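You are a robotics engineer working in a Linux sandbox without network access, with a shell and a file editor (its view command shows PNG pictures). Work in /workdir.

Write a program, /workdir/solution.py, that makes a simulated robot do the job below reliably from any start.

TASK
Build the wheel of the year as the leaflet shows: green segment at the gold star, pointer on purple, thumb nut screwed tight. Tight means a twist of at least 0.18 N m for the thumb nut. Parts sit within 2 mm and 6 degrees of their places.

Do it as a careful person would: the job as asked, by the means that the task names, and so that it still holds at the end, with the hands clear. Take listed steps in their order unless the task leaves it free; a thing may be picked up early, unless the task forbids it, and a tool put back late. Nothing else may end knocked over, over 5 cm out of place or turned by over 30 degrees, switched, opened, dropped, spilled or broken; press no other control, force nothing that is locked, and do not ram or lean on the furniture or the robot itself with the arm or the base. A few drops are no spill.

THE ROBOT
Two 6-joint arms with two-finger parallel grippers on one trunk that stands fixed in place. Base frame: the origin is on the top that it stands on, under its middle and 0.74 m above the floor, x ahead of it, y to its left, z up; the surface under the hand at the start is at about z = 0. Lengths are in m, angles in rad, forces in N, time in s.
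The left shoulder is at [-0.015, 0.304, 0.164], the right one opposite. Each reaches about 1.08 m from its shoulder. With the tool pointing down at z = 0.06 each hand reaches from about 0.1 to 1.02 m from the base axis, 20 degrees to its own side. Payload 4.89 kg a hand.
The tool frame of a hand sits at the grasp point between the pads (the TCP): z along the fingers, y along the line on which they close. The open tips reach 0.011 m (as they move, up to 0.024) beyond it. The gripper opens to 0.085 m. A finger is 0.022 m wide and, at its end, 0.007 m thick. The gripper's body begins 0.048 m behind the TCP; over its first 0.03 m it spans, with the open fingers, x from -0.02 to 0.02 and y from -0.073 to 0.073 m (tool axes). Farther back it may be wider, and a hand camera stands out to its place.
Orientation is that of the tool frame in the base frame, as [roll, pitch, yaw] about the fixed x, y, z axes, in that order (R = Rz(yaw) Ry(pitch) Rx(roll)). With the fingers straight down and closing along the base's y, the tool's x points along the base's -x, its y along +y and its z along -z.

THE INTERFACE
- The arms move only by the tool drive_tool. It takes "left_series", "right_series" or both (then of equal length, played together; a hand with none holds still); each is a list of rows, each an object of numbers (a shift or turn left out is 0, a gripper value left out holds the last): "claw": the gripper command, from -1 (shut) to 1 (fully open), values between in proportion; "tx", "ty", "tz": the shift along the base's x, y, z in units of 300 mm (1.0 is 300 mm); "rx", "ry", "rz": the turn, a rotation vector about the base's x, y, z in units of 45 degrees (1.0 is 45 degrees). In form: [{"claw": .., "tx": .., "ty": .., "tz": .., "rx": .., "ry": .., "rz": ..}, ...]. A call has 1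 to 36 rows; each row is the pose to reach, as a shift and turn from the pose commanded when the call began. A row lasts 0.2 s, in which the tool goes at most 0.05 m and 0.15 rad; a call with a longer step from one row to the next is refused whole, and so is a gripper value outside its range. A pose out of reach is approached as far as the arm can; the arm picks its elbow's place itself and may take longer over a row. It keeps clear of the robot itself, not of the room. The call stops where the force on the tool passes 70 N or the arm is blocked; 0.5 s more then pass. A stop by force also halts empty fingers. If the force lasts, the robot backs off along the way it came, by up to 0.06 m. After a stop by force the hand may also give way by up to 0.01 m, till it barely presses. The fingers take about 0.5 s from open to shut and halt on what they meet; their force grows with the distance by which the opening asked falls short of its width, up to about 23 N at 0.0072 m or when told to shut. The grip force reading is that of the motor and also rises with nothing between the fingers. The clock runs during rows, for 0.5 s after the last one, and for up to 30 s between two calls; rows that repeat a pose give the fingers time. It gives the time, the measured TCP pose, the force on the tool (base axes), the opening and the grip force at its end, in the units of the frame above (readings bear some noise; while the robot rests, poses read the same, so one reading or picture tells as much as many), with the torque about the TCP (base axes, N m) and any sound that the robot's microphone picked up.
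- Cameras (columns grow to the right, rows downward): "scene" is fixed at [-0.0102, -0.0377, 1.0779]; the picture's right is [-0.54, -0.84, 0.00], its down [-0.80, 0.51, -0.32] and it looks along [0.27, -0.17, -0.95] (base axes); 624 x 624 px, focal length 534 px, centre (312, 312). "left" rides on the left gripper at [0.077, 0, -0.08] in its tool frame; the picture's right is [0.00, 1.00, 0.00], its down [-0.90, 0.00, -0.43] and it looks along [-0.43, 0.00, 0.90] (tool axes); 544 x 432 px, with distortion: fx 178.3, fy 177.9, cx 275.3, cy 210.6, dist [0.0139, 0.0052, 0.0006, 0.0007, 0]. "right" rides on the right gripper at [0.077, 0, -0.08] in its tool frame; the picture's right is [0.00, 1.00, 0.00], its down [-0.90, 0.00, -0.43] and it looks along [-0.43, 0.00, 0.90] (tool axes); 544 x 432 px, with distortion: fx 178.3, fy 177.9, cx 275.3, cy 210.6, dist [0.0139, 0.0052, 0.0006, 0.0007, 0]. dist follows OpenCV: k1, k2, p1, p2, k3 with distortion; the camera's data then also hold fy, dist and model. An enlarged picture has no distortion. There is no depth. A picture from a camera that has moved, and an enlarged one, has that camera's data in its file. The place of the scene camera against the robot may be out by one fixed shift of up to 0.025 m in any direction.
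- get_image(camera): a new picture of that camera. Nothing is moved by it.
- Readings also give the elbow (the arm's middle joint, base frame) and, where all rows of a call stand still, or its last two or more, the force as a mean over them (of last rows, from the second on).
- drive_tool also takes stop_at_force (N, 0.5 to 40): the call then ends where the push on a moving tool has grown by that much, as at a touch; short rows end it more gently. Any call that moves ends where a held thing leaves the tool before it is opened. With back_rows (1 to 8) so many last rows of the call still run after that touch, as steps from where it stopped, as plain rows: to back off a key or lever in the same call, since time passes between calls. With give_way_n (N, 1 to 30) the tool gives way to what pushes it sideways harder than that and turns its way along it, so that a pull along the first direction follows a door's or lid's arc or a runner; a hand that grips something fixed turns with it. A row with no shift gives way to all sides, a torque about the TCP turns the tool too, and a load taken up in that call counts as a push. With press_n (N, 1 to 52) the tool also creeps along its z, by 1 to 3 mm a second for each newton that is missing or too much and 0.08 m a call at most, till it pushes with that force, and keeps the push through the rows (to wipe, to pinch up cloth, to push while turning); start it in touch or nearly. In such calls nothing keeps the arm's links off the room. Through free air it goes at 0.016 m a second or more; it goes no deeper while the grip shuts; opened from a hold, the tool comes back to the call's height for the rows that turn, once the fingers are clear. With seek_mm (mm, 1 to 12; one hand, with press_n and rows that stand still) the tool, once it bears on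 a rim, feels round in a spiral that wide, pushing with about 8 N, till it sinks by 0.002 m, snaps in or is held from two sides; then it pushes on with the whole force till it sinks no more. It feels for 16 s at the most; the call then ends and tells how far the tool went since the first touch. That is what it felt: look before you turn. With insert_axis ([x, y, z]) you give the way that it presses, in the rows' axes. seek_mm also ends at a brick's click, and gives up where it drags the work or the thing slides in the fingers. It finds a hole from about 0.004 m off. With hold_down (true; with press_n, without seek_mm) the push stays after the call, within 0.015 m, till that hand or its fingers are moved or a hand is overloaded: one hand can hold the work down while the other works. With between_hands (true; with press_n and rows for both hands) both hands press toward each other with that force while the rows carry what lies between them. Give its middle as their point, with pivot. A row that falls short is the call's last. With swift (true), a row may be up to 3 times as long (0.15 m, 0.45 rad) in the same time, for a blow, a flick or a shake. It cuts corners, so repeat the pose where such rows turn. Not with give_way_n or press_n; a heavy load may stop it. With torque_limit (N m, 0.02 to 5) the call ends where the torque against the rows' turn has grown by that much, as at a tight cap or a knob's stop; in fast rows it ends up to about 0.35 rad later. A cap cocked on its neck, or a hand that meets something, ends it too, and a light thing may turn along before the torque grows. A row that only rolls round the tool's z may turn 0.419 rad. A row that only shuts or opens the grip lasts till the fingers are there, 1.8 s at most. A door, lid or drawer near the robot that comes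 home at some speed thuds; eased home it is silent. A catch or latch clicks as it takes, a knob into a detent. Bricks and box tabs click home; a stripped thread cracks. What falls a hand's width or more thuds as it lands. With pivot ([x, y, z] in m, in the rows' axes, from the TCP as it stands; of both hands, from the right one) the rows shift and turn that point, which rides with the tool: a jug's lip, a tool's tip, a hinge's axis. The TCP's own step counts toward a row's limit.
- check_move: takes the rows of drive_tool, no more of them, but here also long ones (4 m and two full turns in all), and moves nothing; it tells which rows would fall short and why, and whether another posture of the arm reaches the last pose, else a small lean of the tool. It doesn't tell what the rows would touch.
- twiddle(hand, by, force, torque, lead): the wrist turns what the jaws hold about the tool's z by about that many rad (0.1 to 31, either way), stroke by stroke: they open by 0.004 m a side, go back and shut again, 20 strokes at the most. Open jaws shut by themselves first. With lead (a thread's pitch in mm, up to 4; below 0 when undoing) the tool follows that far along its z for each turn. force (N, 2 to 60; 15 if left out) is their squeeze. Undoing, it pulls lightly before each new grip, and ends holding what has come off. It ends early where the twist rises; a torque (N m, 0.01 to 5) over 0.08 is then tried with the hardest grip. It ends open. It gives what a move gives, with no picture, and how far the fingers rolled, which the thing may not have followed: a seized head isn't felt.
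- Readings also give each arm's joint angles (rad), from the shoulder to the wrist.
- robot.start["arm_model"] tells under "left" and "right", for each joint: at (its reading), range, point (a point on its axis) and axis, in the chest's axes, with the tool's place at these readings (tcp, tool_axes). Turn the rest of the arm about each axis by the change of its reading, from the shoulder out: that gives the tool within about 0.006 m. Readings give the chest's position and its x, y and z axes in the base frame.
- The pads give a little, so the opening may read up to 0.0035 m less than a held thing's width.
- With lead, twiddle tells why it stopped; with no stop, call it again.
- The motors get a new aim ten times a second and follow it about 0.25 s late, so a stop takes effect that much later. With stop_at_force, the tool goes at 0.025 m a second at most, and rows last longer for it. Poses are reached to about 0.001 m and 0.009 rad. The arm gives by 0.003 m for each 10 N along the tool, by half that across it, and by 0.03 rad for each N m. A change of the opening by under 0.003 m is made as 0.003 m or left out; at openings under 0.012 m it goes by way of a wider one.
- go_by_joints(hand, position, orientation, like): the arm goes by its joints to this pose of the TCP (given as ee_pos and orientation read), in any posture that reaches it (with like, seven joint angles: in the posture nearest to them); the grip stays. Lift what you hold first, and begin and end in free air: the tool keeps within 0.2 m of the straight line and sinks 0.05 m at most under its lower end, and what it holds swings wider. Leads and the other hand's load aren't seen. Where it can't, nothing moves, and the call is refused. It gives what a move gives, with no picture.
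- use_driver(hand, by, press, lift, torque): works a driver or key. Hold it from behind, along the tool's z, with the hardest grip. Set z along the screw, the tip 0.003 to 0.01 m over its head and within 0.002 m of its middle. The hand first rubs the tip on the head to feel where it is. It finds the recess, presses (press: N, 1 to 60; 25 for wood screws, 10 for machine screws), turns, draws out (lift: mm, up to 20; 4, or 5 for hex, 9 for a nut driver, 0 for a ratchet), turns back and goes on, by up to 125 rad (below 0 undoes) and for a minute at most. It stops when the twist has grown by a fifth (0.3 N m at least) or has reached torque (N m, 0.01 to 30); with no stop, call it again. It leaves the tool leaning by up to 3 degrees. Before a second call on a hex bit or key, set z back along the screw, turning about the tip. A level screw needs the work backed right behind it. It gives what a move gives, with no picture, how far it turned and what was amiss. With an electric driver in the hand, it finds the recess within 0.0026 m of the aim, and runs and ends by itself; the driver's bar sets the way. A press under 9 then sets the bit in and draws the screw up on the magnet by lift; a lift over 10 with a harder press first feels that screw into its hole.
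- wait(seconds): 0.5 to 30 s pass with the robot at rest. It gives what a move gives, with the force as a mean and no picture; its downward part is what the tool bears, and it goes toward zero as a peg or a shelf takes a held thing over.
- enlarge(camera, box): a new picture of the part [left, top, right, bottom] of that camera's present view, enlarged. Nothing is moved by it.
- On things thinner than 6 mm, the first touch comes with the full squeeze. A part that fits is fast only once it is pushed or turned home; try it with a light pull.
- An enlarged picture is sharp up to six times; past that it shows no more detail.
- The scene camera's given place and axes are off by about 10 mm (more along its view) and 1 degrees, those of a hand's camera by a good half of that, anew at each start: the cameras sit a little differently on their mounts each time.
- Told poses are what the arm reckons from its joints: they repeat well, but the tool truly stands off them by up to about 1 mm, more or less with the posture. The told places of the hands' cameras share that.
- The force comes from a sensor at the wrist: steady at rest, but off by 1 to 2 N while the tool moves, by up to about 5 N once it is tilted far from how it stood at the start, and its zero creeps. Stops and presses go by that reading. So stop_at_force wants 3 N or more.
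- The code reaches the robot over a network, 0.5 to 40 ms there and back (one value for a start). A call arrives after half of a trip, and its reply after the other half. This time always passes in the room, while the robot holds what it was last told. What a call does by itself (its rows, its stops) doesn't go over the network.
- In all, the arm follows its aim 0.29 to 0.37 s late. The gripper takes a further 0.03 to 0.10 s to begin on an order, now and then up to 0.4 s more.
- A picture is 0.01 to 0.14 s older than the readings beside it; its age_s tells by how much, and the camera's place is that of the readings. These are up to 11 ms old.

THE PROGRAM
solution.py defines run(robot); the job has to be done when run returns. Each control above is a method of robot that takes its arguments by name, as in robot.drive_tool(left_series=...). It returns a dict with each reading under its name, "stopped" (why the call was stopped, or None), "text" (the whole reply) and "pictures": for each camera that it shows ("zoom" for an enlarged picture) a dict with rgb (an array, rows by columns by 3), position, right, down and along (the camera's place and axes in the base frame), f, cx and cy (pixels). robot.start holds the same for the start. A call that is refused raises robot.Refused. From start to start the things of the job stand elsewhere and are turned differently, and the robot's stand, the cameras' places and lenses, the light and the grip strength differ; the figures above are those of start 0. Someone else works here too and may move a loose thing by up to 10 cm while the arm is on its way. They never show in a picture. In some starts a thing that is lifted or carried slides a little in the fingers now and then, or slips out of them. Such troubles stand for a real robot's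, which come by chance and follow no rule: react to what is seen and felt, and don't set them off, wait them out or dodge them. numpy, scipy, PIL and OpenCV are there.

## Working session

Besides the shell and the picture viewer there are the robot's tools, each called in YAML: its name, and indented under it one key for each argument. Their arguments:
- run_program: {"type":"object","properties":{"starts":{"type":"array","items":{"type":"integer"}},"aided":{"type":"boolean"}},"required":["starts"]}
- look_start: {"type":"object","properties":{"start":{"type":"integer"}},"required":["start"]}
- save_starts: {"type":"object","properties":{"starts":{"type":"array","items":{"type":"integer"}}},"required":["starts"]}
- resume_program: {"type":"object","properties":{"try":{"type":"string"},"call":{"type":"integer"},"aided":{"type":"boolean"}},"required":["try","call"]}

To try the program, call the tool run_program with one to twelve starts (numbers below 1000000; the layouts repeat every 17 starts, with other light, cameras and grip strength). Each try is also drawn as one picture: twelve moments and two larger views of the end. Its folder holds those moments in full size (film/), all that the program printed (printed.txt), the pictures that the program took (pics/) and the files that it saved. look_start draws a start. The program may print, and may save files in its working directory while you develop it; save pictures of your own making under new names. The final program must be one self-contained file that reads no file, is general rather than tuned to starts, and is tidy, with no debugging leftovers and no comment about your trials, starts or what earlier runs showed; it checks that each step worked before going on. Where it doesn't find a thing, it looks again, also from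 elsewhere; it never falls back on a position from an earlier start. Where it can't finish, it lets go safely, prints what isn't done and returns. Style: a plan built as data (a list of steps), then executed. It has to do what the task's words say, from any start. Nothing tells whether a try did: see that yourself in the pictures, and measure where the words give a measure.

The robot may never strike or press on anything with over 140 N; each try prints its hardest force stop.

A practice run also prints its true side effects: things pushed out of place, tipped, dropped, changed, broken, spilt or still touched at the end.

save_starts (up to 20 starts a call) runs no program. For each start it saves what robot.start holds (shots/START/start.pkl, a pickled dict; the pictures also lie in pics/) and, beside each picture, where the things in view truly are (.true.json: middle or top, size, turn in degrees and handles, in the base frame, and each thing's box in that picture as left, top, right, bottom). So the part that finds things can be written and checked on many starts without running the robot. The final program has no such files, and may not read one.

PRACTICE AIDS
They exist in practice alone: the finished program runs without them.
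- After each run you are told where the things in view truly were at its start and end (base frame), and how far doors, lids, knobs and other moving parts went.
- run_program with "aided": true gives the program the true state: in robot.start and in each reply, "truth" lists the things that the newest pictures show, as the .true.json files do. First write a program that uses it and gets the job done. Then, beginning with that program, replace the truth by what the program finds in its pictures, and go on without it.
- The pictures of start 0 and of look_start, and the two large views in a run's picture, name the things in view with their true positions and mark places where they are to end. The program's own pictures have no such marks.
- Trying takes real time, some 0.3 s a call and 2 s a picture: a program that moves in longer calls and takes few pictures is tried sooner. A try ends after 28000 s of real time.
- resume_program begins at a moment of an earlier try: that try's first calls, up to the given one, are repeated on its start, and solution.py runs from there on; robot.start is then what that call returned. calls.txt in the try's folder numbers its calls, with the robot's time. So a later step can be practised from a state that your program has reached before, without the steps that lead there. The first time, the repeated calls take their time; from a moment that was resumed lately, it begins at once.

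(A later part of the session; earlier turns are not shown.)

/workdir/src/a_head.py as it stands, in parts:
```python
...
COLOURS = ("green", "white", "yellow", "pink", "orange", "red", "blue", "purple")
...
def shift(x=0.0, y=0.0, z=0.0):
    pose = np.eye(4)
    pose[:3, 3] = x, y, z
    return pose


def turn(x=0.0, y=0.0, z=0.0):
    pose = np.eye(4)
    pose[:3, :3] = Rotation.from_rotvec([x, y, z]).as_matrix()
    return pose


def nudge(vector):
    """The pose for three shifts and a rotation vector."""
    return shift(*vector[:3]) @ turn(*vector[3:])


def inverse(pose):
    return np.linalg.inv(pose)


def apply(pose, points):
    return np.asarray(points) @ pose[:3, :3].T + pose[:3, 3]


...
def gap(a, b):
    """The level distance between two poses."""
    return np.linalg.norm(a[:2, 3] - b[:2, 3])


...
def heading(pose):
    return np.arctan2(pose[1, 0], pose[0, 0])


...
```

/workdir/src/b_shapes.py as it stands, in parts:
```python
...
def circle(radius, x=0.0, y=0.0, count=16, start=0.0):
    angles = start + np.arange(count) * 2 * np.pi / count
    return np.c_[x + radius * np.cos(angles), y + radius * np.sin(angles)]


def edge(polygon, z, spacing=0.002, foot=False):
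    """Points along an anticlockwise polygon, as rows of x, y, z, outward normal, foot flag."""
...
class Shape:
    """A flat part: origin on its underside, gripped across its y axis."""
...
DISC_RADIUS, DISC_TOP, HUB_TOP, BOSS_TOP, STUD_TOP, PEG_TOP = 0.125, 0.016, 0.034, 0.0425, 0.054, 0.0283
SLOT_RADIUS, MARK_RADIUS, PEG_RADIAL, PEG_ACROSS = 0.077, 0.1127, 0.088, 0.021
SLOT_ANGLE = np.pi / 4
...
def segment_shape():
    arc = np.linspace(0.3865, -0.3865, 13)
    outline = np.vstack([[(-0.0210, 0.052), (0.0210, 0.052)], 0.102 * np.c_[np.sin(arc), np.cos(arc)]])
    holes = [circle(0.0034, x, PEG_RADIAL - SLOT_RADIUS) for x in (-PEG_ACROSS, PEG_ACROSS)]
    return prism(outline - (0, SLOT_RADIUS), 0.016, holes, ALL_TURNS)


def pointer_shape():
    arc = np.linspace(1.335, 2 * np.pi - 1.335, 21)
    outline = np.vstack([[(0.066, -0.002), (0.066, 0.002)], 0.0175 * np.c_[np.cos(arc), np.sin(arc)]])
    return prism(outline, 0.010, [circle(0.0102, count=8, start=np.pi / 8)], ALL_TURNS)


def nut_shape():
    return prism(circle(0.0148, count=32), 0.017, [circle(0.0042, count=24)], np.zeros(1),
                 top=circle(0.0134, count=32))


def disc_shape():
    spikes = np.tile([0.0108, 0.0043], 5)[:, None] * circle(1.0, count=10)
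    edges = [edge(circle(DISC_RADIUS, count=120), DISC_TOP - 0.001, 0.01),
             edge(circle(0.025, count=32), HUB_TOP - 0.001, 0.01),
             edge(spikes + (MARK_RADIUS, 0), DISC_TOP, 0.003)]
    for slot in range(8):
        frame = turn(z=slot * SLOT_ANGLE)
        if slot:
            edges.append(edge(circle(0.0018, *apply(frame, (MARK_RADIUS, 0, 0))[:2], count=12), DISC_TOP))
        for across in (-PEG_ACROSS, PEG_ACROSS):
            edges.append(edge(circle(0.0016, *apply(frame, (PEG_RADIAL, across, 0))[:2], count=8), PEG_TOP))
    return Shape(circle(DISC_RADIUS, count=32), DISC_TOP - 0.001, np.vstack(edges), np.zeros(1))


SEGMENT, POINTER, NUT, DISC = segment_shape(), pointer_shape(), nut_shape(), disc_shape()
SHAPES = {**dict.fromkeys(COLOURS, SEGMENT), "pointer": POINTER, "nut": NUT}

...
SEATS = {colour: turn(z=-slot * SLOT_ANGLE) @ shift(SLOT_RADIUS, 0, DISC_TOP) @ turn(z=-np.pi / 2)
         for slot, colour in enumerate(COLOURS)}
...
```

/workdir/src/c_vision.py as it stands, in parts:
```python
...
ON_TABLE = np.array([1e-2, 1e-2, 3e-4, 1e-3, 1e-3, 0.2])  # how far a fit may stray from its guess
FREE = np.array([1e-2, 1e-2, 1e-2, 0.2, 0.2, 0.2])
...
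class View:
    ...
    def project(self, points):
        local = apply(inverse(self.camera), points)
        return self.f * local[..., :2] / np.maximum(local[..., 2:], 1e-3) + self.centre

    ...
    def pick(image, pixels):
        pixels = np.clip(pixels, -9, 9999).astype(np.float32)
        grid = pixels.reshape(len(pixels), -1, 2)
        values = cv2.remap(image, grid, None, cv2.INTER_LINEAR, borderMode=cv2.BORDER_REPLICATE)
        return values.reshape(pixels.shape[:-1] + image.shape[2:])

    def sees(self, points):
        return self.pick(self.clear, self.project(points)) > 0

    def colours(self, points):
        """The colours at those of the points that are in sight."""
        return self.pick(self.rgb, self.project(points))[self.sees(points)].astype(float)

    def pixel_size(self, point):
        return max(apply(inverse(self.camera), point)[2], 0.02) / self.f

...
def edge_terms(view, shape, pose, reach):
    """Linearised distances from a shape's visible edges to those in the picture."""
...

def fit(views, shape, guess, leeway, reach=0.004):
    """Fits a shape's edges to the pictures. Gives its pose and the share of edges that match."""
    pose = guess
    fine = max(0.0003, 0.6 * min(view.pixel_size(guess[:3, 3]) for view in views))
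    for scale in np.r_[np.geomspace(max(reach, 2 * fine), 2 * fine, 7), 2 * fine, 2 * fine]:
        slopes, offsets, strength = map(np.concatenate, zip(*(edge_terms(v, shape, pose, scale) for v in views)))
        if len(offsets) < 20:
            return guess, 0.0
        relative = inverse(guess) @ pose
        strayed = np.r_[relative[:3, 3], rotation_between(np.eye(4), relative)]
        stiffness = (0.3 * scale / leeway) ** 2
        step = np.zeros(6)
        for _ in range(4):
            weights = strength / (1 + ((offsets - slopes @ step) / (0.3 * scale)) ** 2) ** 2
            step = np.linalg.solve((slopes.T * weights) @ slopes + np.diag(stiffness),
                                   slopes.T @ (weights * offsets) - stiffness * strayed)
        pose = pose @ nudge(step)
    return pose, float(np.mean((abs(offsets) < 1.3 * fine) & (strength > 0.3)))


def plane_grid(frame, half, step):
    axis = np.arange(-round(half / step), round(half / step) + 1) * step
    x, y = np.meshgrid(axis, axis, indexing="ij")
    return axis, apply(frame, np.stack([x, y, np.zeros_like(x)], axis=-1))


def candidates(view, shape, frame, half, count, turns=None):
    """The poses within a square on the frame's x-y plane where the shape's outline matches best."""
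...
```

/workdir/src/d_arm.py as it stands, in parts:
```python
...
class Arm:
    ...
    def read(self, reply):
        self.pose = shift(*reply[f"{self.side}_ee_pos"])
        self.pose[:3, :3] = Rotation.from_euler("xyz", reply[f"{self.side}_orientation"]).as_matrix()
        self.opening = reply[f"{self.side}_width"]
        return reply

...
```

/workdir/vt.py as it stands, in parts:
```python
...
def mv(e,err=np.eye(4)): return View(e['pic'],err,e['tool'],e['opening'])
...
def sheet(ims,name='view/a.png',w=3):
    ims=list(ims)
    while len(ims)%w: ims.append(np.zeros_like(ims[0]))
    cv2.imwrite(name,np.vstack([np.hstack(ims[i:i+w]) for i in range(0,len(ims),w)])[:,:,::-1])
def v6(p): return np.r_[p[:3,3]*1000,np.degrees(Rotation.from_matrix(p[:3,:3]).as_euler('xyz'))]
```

View /workdir/view/a.png

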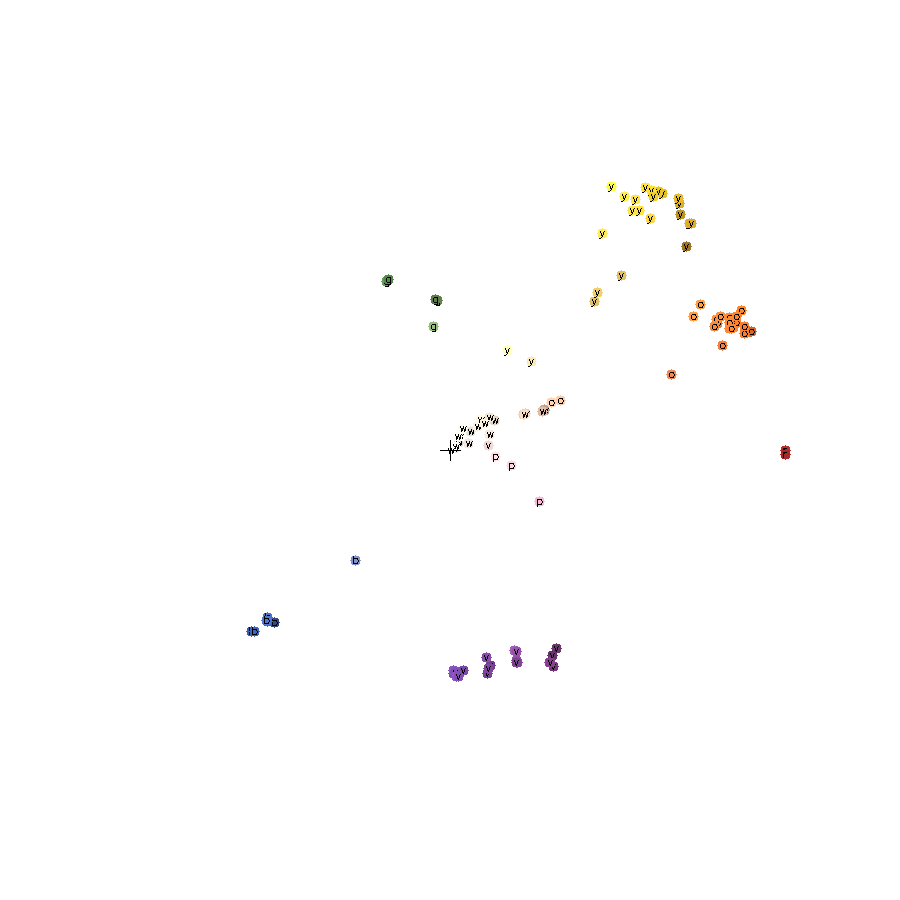

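```bash
cd /workdir && cat > src/e_bench.py <<'EOF'


# ---------------------------------------------------------------- knowing what lies where

SURE = 0.6  # the share of matching edges at which a fit is believed
PAINTS = {"green": (75, 130, 65), "white": (242, 228, 215), "yellow": (238, 205, 50), "pink": (245, 150, 185),
          "orange": (250, 130, 50), "red": (190, 45, 45), "blue": (55, 95, 185), "purple": (130, 65, 165)}


def chroma(rgb):
    """Hue and saturation as one complex number."""
    rgb = np.asarray(rgb, float)
    return rgb @ np.exp(2j * np.pi / 3 * np.arange(3)) / np.maximum(rgb.max(axis=-1), 1)


def paint_mismatch(seen, colour):
    """How unlike a paint a colour is, given that glare washes every paint toward white."""
    glare = np.linspace(0, 1, 21)
    paint, white = chroma(PAINTS[colour]), chroma(PAINTS["white"])
    return (abs(seen - paint - glare * (white - paint)) + 0.3 * glare * abs(white - paint)).min()


def find_disc(view, around, half):
    """The disc's pose, with x toward the gold star, and how well it fits."""
    level = FREE * (1, 1, 1, 0.1, 0.1, 1)
    spikes, notches = circle(0.005, MARK_RADIUS, count=5), circle(0.0085, MARK_RADIUS, count=5, start=np.pi / 5)
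    probes = np.c_[np.vstack([spikes, notches]), np.full(10, DISC_TOP)]
    found = [(around, 0.0)]
    for guess, height in product(candidates(view, RIM, around, half, 2), (-0.005, 0.005)):
        rim, _ = fit(view, RIM, guess @ shift(z=height), level, 0.008)
        poses = [rim @ turn(z=angle) for angle in np.radians(np.arange(0, 360, 0.5))]
        gold = view.pick(view.tone, view.project(np.array([apply(pose, probes) for pose in poses]))) @ (1, 0.5, -1)
        found.append(fit(view, DISC, poses[np.argmax(gold @ np.repeat([1, -1], 5))], level, 0.002))
    return max(found, key=lambda result: result[1])


def solve_mount(sightings):
    """The camera's mounting error and the disc's pose that explain all (view, disc pose) pairs."""
    def rays(camera, disc):
        local = apply(inverse(camera) @ disc, DISC.corners)
        return local[:, :2] / local[:, 2:]

    def residuals(x):
        disc = shift(*x[6:9]) @ turn(z=x[9])
        errors = [rays(view.told @ nudge(x[:6]), disc) - rays(view.camera, seen) for view, seen in sightings]
        return np.r_[np.ravel(errors) / 0.01, x[:3] / 0.006, x[3:6] / 0.01, x[8] / 0.0007]

    first = sightings[0][1]
    x = least_squares(residuals, np.r_[np.zeros(6), first[:2, 3], 0, heading(first)]).x
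    return nudge(x[:6]), shift(*x[6:9]) @ turn(z=x[9])


@dataclass(eq=False)
class Part:
    shape: Shape
    pose: np.ndarray
    colour: complex = 0j
    evidence: float = 0.0
    mounted: bool = False


class Bench:
    """The disc, the parts, and the footprint of everything else on the table."""
    CELL = 0.005

    def __init__(self):
        self.disc = None
        self.parts = []
        self.axis, self.cells = plane_grid(np.eye(4), 1.0, self.CELL)
        self.seen, self.open = np.zeros((2, *self.cells.shape[:2]), bool)
        self.room = np.ones(self.seen.shape)

    def seat(self, name):
        return self.disc @ SEATS[name]

    def part(self, name):
        """The part of this name, or None. Segments are told apart by all their colours together."""
        alike = [part for part in self.parts if part.shape is SHAPES[name]]
        if name not in COLOURS:
            return max(alike, key=lambda part: part.evidence, default=None)
        costs = [[paint_mismatch(part.colour, colour) - part.mounted for part in alike] for colour in COLOURS]
        chosen = {COLOURS[i]: alike[j] for i, j in zip(*linear_sum_assignment(costs)) if costs[i][j] < 0.35}
        return chosen.get(name)

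    def missing(self):
        return [name for name in SHAPES if self.part(name) is None]

    def note(self, view, shape, pose, quality):
        """Records a sighting, of a known part if one lay there. The least washed-out colour is kept."""
        part = next((part for part in self.parts if part.shape is shape and gap(part.pose, pose) < 0.02), None)
        if part is None:
            part = Part(shape, pose)
            self.parts.append(part)
        face = view.colours(apply(pose, np.c_[0.7 * shape.outline, np.full(len(shape.outline), shape.height)]))
        part.colour = max(part.colour, chroma(np.median(face, axis=0)), key=abs)
        part.pose, part.evidence = pose, part.evidence + quality
        return part

    def scan(self, view, centre, half, shapes, table):
        """Records the parts that lie on the bare table within a square."""
        for shape in shapes:
            for guess in candidates(view, shape, centre, half, 8):
                pose, quality = fit(view, shape, guess, ON_TABLE)
                top = shape.edges[shape.edges[:, 6] == 1]
                surround = view.colours(apply(pose, top[:, :3] + 0.012 * top[:, 3:6]))
                if quality > SURE and len(surround) > 0.7 * len(top) and np.mean(is_like(surround, table)) > 0.5:
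                    self.note(view, shape, pose, quality)

    def map_clutter(self, view, table):
        """Whatever has never looked like table or a part is taken for something tall."""
        sight = view.sees(self.cells)
        self.seen |= sight
        self.open |= sight & is_like(view.pick(view.rgb, view.project(self.cells)), table)
        for pose, radius in [(self.disc, DISC_RADIUS)] + [(part.pose, part.shape.radius) for part in self.parts]:
            self.open |= np.linalg.norm(self.cells[..., :2] - pose[:2, 3], axis=2) < radius + 0.005
        clutter = ndimage.binary_opening(ndimage.binary_closing(self.seen & ~self.open, iterations=2), iterations=2)
        clutter = ndimage.binary_fill_holes(clutter)
        self.room = self.CELL * (ndimage.distance_transform_edt(~clutter) - ndimage.distance_transform_edt(clutter))

    def crowding(self, tool_poses):
        """How much a hand at these poses would intrude on a margin round the clutter."""
        centres = np.array([apply(pose, HAND_BALLS[:, :3]) for pose in tool_poses])
        cells = np.clip(np.round((centres[..., :2] - self.axis[0]) / self.CELL).astype(int), 0, len(self.axis) - 1)
        intrusion = np.maximum(HAND_BALLS[:, 3] + 0.03 - self.room[cells[..., 0], cells[..., 1]], 0)
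        return float(((intrusion / 0.03) ** 2 * (centres[..., 2] - HAND_BALLS[:, 3] < CLUTTER_TOP)).sum())


def is_like(colours, reference):
    return abs(chroma(colours) - reference) < 0.13
EOF
python3 - <<'EOF'
import re
p='/workdir/src/c_vision.py'; s=open(p).read()
s=s.replace('''def fit(views, shape, guess, leeway, reach=0.004):
    """Fits a shape's edges to the pictures.''','''def fit(view, shape, guess, leeway, reach=0.004):
    """Fits a shape's edges to the picture.''')
s=s.replace("0.6 * min(view.pixel_size(guess[:3, 3]) for view in views))","0.6 * view.pixel_size(guess[:3, 3]))")
s=s.replace("map(np.concatenate, zip(*(edge_terms(v, shape, pose, scale) for v in views)))","edge_terms(view, shape, pose, scale)")
open(p,'w').write(s)
p='/workdir/src/b_shapes.py'; s=open(p).read()
a=s.index("def disc_shape"); b=s.index("SHAPES = ")
s=s[:a]+'''def rim_shape():
    edges = [edge(circle(DISC_RADIUS, count=120), DISC_TOP - 0.001, 0.01),
             edge(circle(0.025, count=32), HUB_TOP - 0.001, 0.01)]
    return Shape(circle(DISC_RADIUS, count=32), DISC_TOP - 0.001, np.vstack(edges), np.zeros(1))


def disc_shape():
    rim = rim_shape()
    star = np.tile([0.0108, 0.0043], 5)[:, None] * circle(1.0, count=10) + (MARK_RADIUS, 0)
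    edges = [rim.edges, edge(star, DISC_TOP, 0.003)]
    for slot in range(8):
        frame = turn(z=slot * SLOT_ANGLE)
        if slot:
            edges.append(edge(circle(0.0018, *apply(frame, (MARK_RADIUS, 0, 0))[:2], count=12), DISC_TOP))
        for across in (-PEG_ACROSS, PEG_ACROSS):
            edges.append(edge(circle(0.0016, *apply(frame, (PEG_RADIAL, across, 0))[:2], count=8), PEG_TOP))
    return Shape(rim.outline, rim.height, np.vstack(edges), rim.turns)


SEGMENT, POINTER, NUT, RIM, DISC = segment_shape(), pointer_shape(), nut_shape(), rim_shape(), disc_shape()
'''+s[b:]
s+='''

# Balls (x, y, z, radius in the tool frame) that stand for the fingers, links, camera and wrist.
HAND_BALLS = np.array([(0, -0.03, 0, 0.02), (0, 0.03, 0, 0.02), (0, -0.05, -0.06, 0.023), (0, 0.05, -0.06, 0.023),
                       (0.077, 0, -0.085, 0.03), (0, 0, -0.13, 0.045)])
CLUTTER_TOP = 0.29
'''
open(p,'w').write(s)
EOF
cat > t4.py <<'EOF'
from vt import *
import sys
NAMES=dict(yule='green',imbolc='white',ostara='yellow',beltane='pink',litha='orange',lammas='red',mabon='blue',samhain='purple',pointer='pointer',thumb='nut')
ims=[]
for f in sys.argv[1:]:
  L,TR=pickle.load(open(f,'rb')); B=Bench()
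  T={NAMES[n.split()[0]]:t[-1] for n,t in TR.items() if n.split()[0] in NAMES}
  for side in ('left','right'):
    err=np.eye(4); S=[]; disc=shift(.3); half=.2; Q=[]
    for e in [e for e in L if e['side']==side and e['tag'] in('cal','disc')]:
        v=mv(e,err); p,q=find_disc(v,shift(*disc[:2,3]),half); Q.append(q); half=.03
        if q>SURE: S.append((v,p)); err,disc=solve_mount(S)
    B.disc=disc; v=S[0][0]; table=chroma(np.median(v.colours(apply(disc,np.c_[circle(.145,count=90),np.zeros(90)])),0))
    print(side,np.array(Q),v6(err),v6(disc),np.round(table,2))
    t=time.time(); orig=B.note
    def note(v,sh,p,q):
        d={n:np.hypot(*(p[:2,3]-t['centre'][:2])) for n,t in T.items() if SHAPES[n] is sh}; n=min(d,key=d.get) if d else '?'
        out.append(f'{n[:3]}{q:.2f}'+('' if d and d[n]<(.03 if sh is POINTER else .005) else f'!!{p[:2,3].round(3)}')); return orig(v,sh,p,q)
    B.note=note; out=[]
    for e in [e for e in L if e['side']==side and e['tag'].startswith('st')]:
        v=mv(e,err); B.scan(v,e['centre'],e['half'],(SEGMENT,POINTER,NUT),table); B.map_clutter(v,table)
    B.note=orig; print(' '.join(out),round(time.time()-t,1))
  print('missing',B.missing(),len(B.parts),[(n,round(float(np.hypot(*(B.part(n).pose[:2,3]-T[n]['centre'][:2])))*1000,1)) for n in T if B.part(n)])
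  im=np.dstack([B.room<0,B.seen&~B.open,~B.seen]).astype(np.uint8)*200
  for p in B.parts: cv2.polylines(im,[np.round((apply(p.pose,p.shape.corners)[:len(p.shape.outline),1::-1]+1)/.005).astype(np.int32)],True,(255,255,255))
  ims.append(cv2.resize(im[::-1,::-1][20:260],None,fx=2,fy=2,interpolation=cv2.INTER_NEAREST))
sheet(ims,w=2)
EOF
python3 t4.py runs/009_*/survey.pkl
```

```text
left [0.81 0.85 0.8  0.77 0.81 0.77] [ 5.89  1.48 -8.51 -0.25 -0.31  0.4 ] [278.63 -91.42  -0.11   0.     0.    -3.84] (0.29+0.14j)
gre0.88 pur0.90 red0.73 pur0.84 pur0.88 nut0.71 pur0.94 yel0.85 red0.74 nut0.71 whi0.73 ora0.75 poi0.66 poi0.64 pin0.84 whi0.68 ora0.99 blu0.79 pur0.81 ora0.89 poi0.68 nut0.61 5.7
right [0.92 0.88 0.83 0.79 0.89 0.79] [-1.32 -4.83  3.67 -0.1   0.07  0.02] [279.45 -91.31   0.07   0.     0.    -4.01] (0.35+0.15j)
pin0.94 whi0.70 blu0.86 whi0.66 ora0.99 poi0.75 pur1.00 nut1.00 yel0.93 red0.94 nut0.86 yel0.96 pur0.88 pin0.96 whi0.98 ora0.92 blu0.83 nut0.80 ora0.90 poi0.91 5.6
missing [] 10 [('green', 0.7), ('white', 1.1), ('yellow', 0.9), ('pink', 1.1), ('orange', 1.4), ('red', 0.7), ('blue', 0.9), ('purple', 0.4), ('pointer', 24.6), ('nut', 0.8)]
left [0.98 0.94 0.92 0.85 0.92 0.87] [ 1.45 -2.65 -4.31  0.21 -0.34  0.64] [269.37  55.03  -0.05   0.     0.    -3.11] (0.44+0.18j)
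gre1.00 red1.00 pur1.00 yel0.97 gre1.00 nut0.96 whi0.89 ora1.00 whi0.87 whi0.95 poi0.91 whi0.91 ora1.00 yel0.87 gre0.98 ora1.00 poi0.86 pur0.97 yel0.89 nut0.84 5.5
right [0.97 0.94 0.9  0.86 0.93 0.84] [ 2.12 -4.48 -0.69 -0.38 -0.2  -0.32] [270.12  55.4    0.01   0.     0.    -3.15] (0.39+0.18j)
pin0.96 blu1.00 blu1.00 whi0.99 blu0.99 ora0.99 poi0.86 whi1.00 yel0.92 pur0.95 gre0.93 nut0.93 nut0.61!![ 0.37 -0.61] pur1.00 nut1.00 yel0.94 gre0.97 ora1.00 pur1.00 yel0.92 nut0.87 ora0.98 poi0.88 5.5
missing [] 11 [('green', 0.7), ('white', 0.9), ('yellow', 1.0), ('pink', 0.5), ('orange', 0.2), ('red', 0.6), ('blue', 0.6), ('purple', 1.0), ('pointer', 23.6), ('nut', 1.5)]
```

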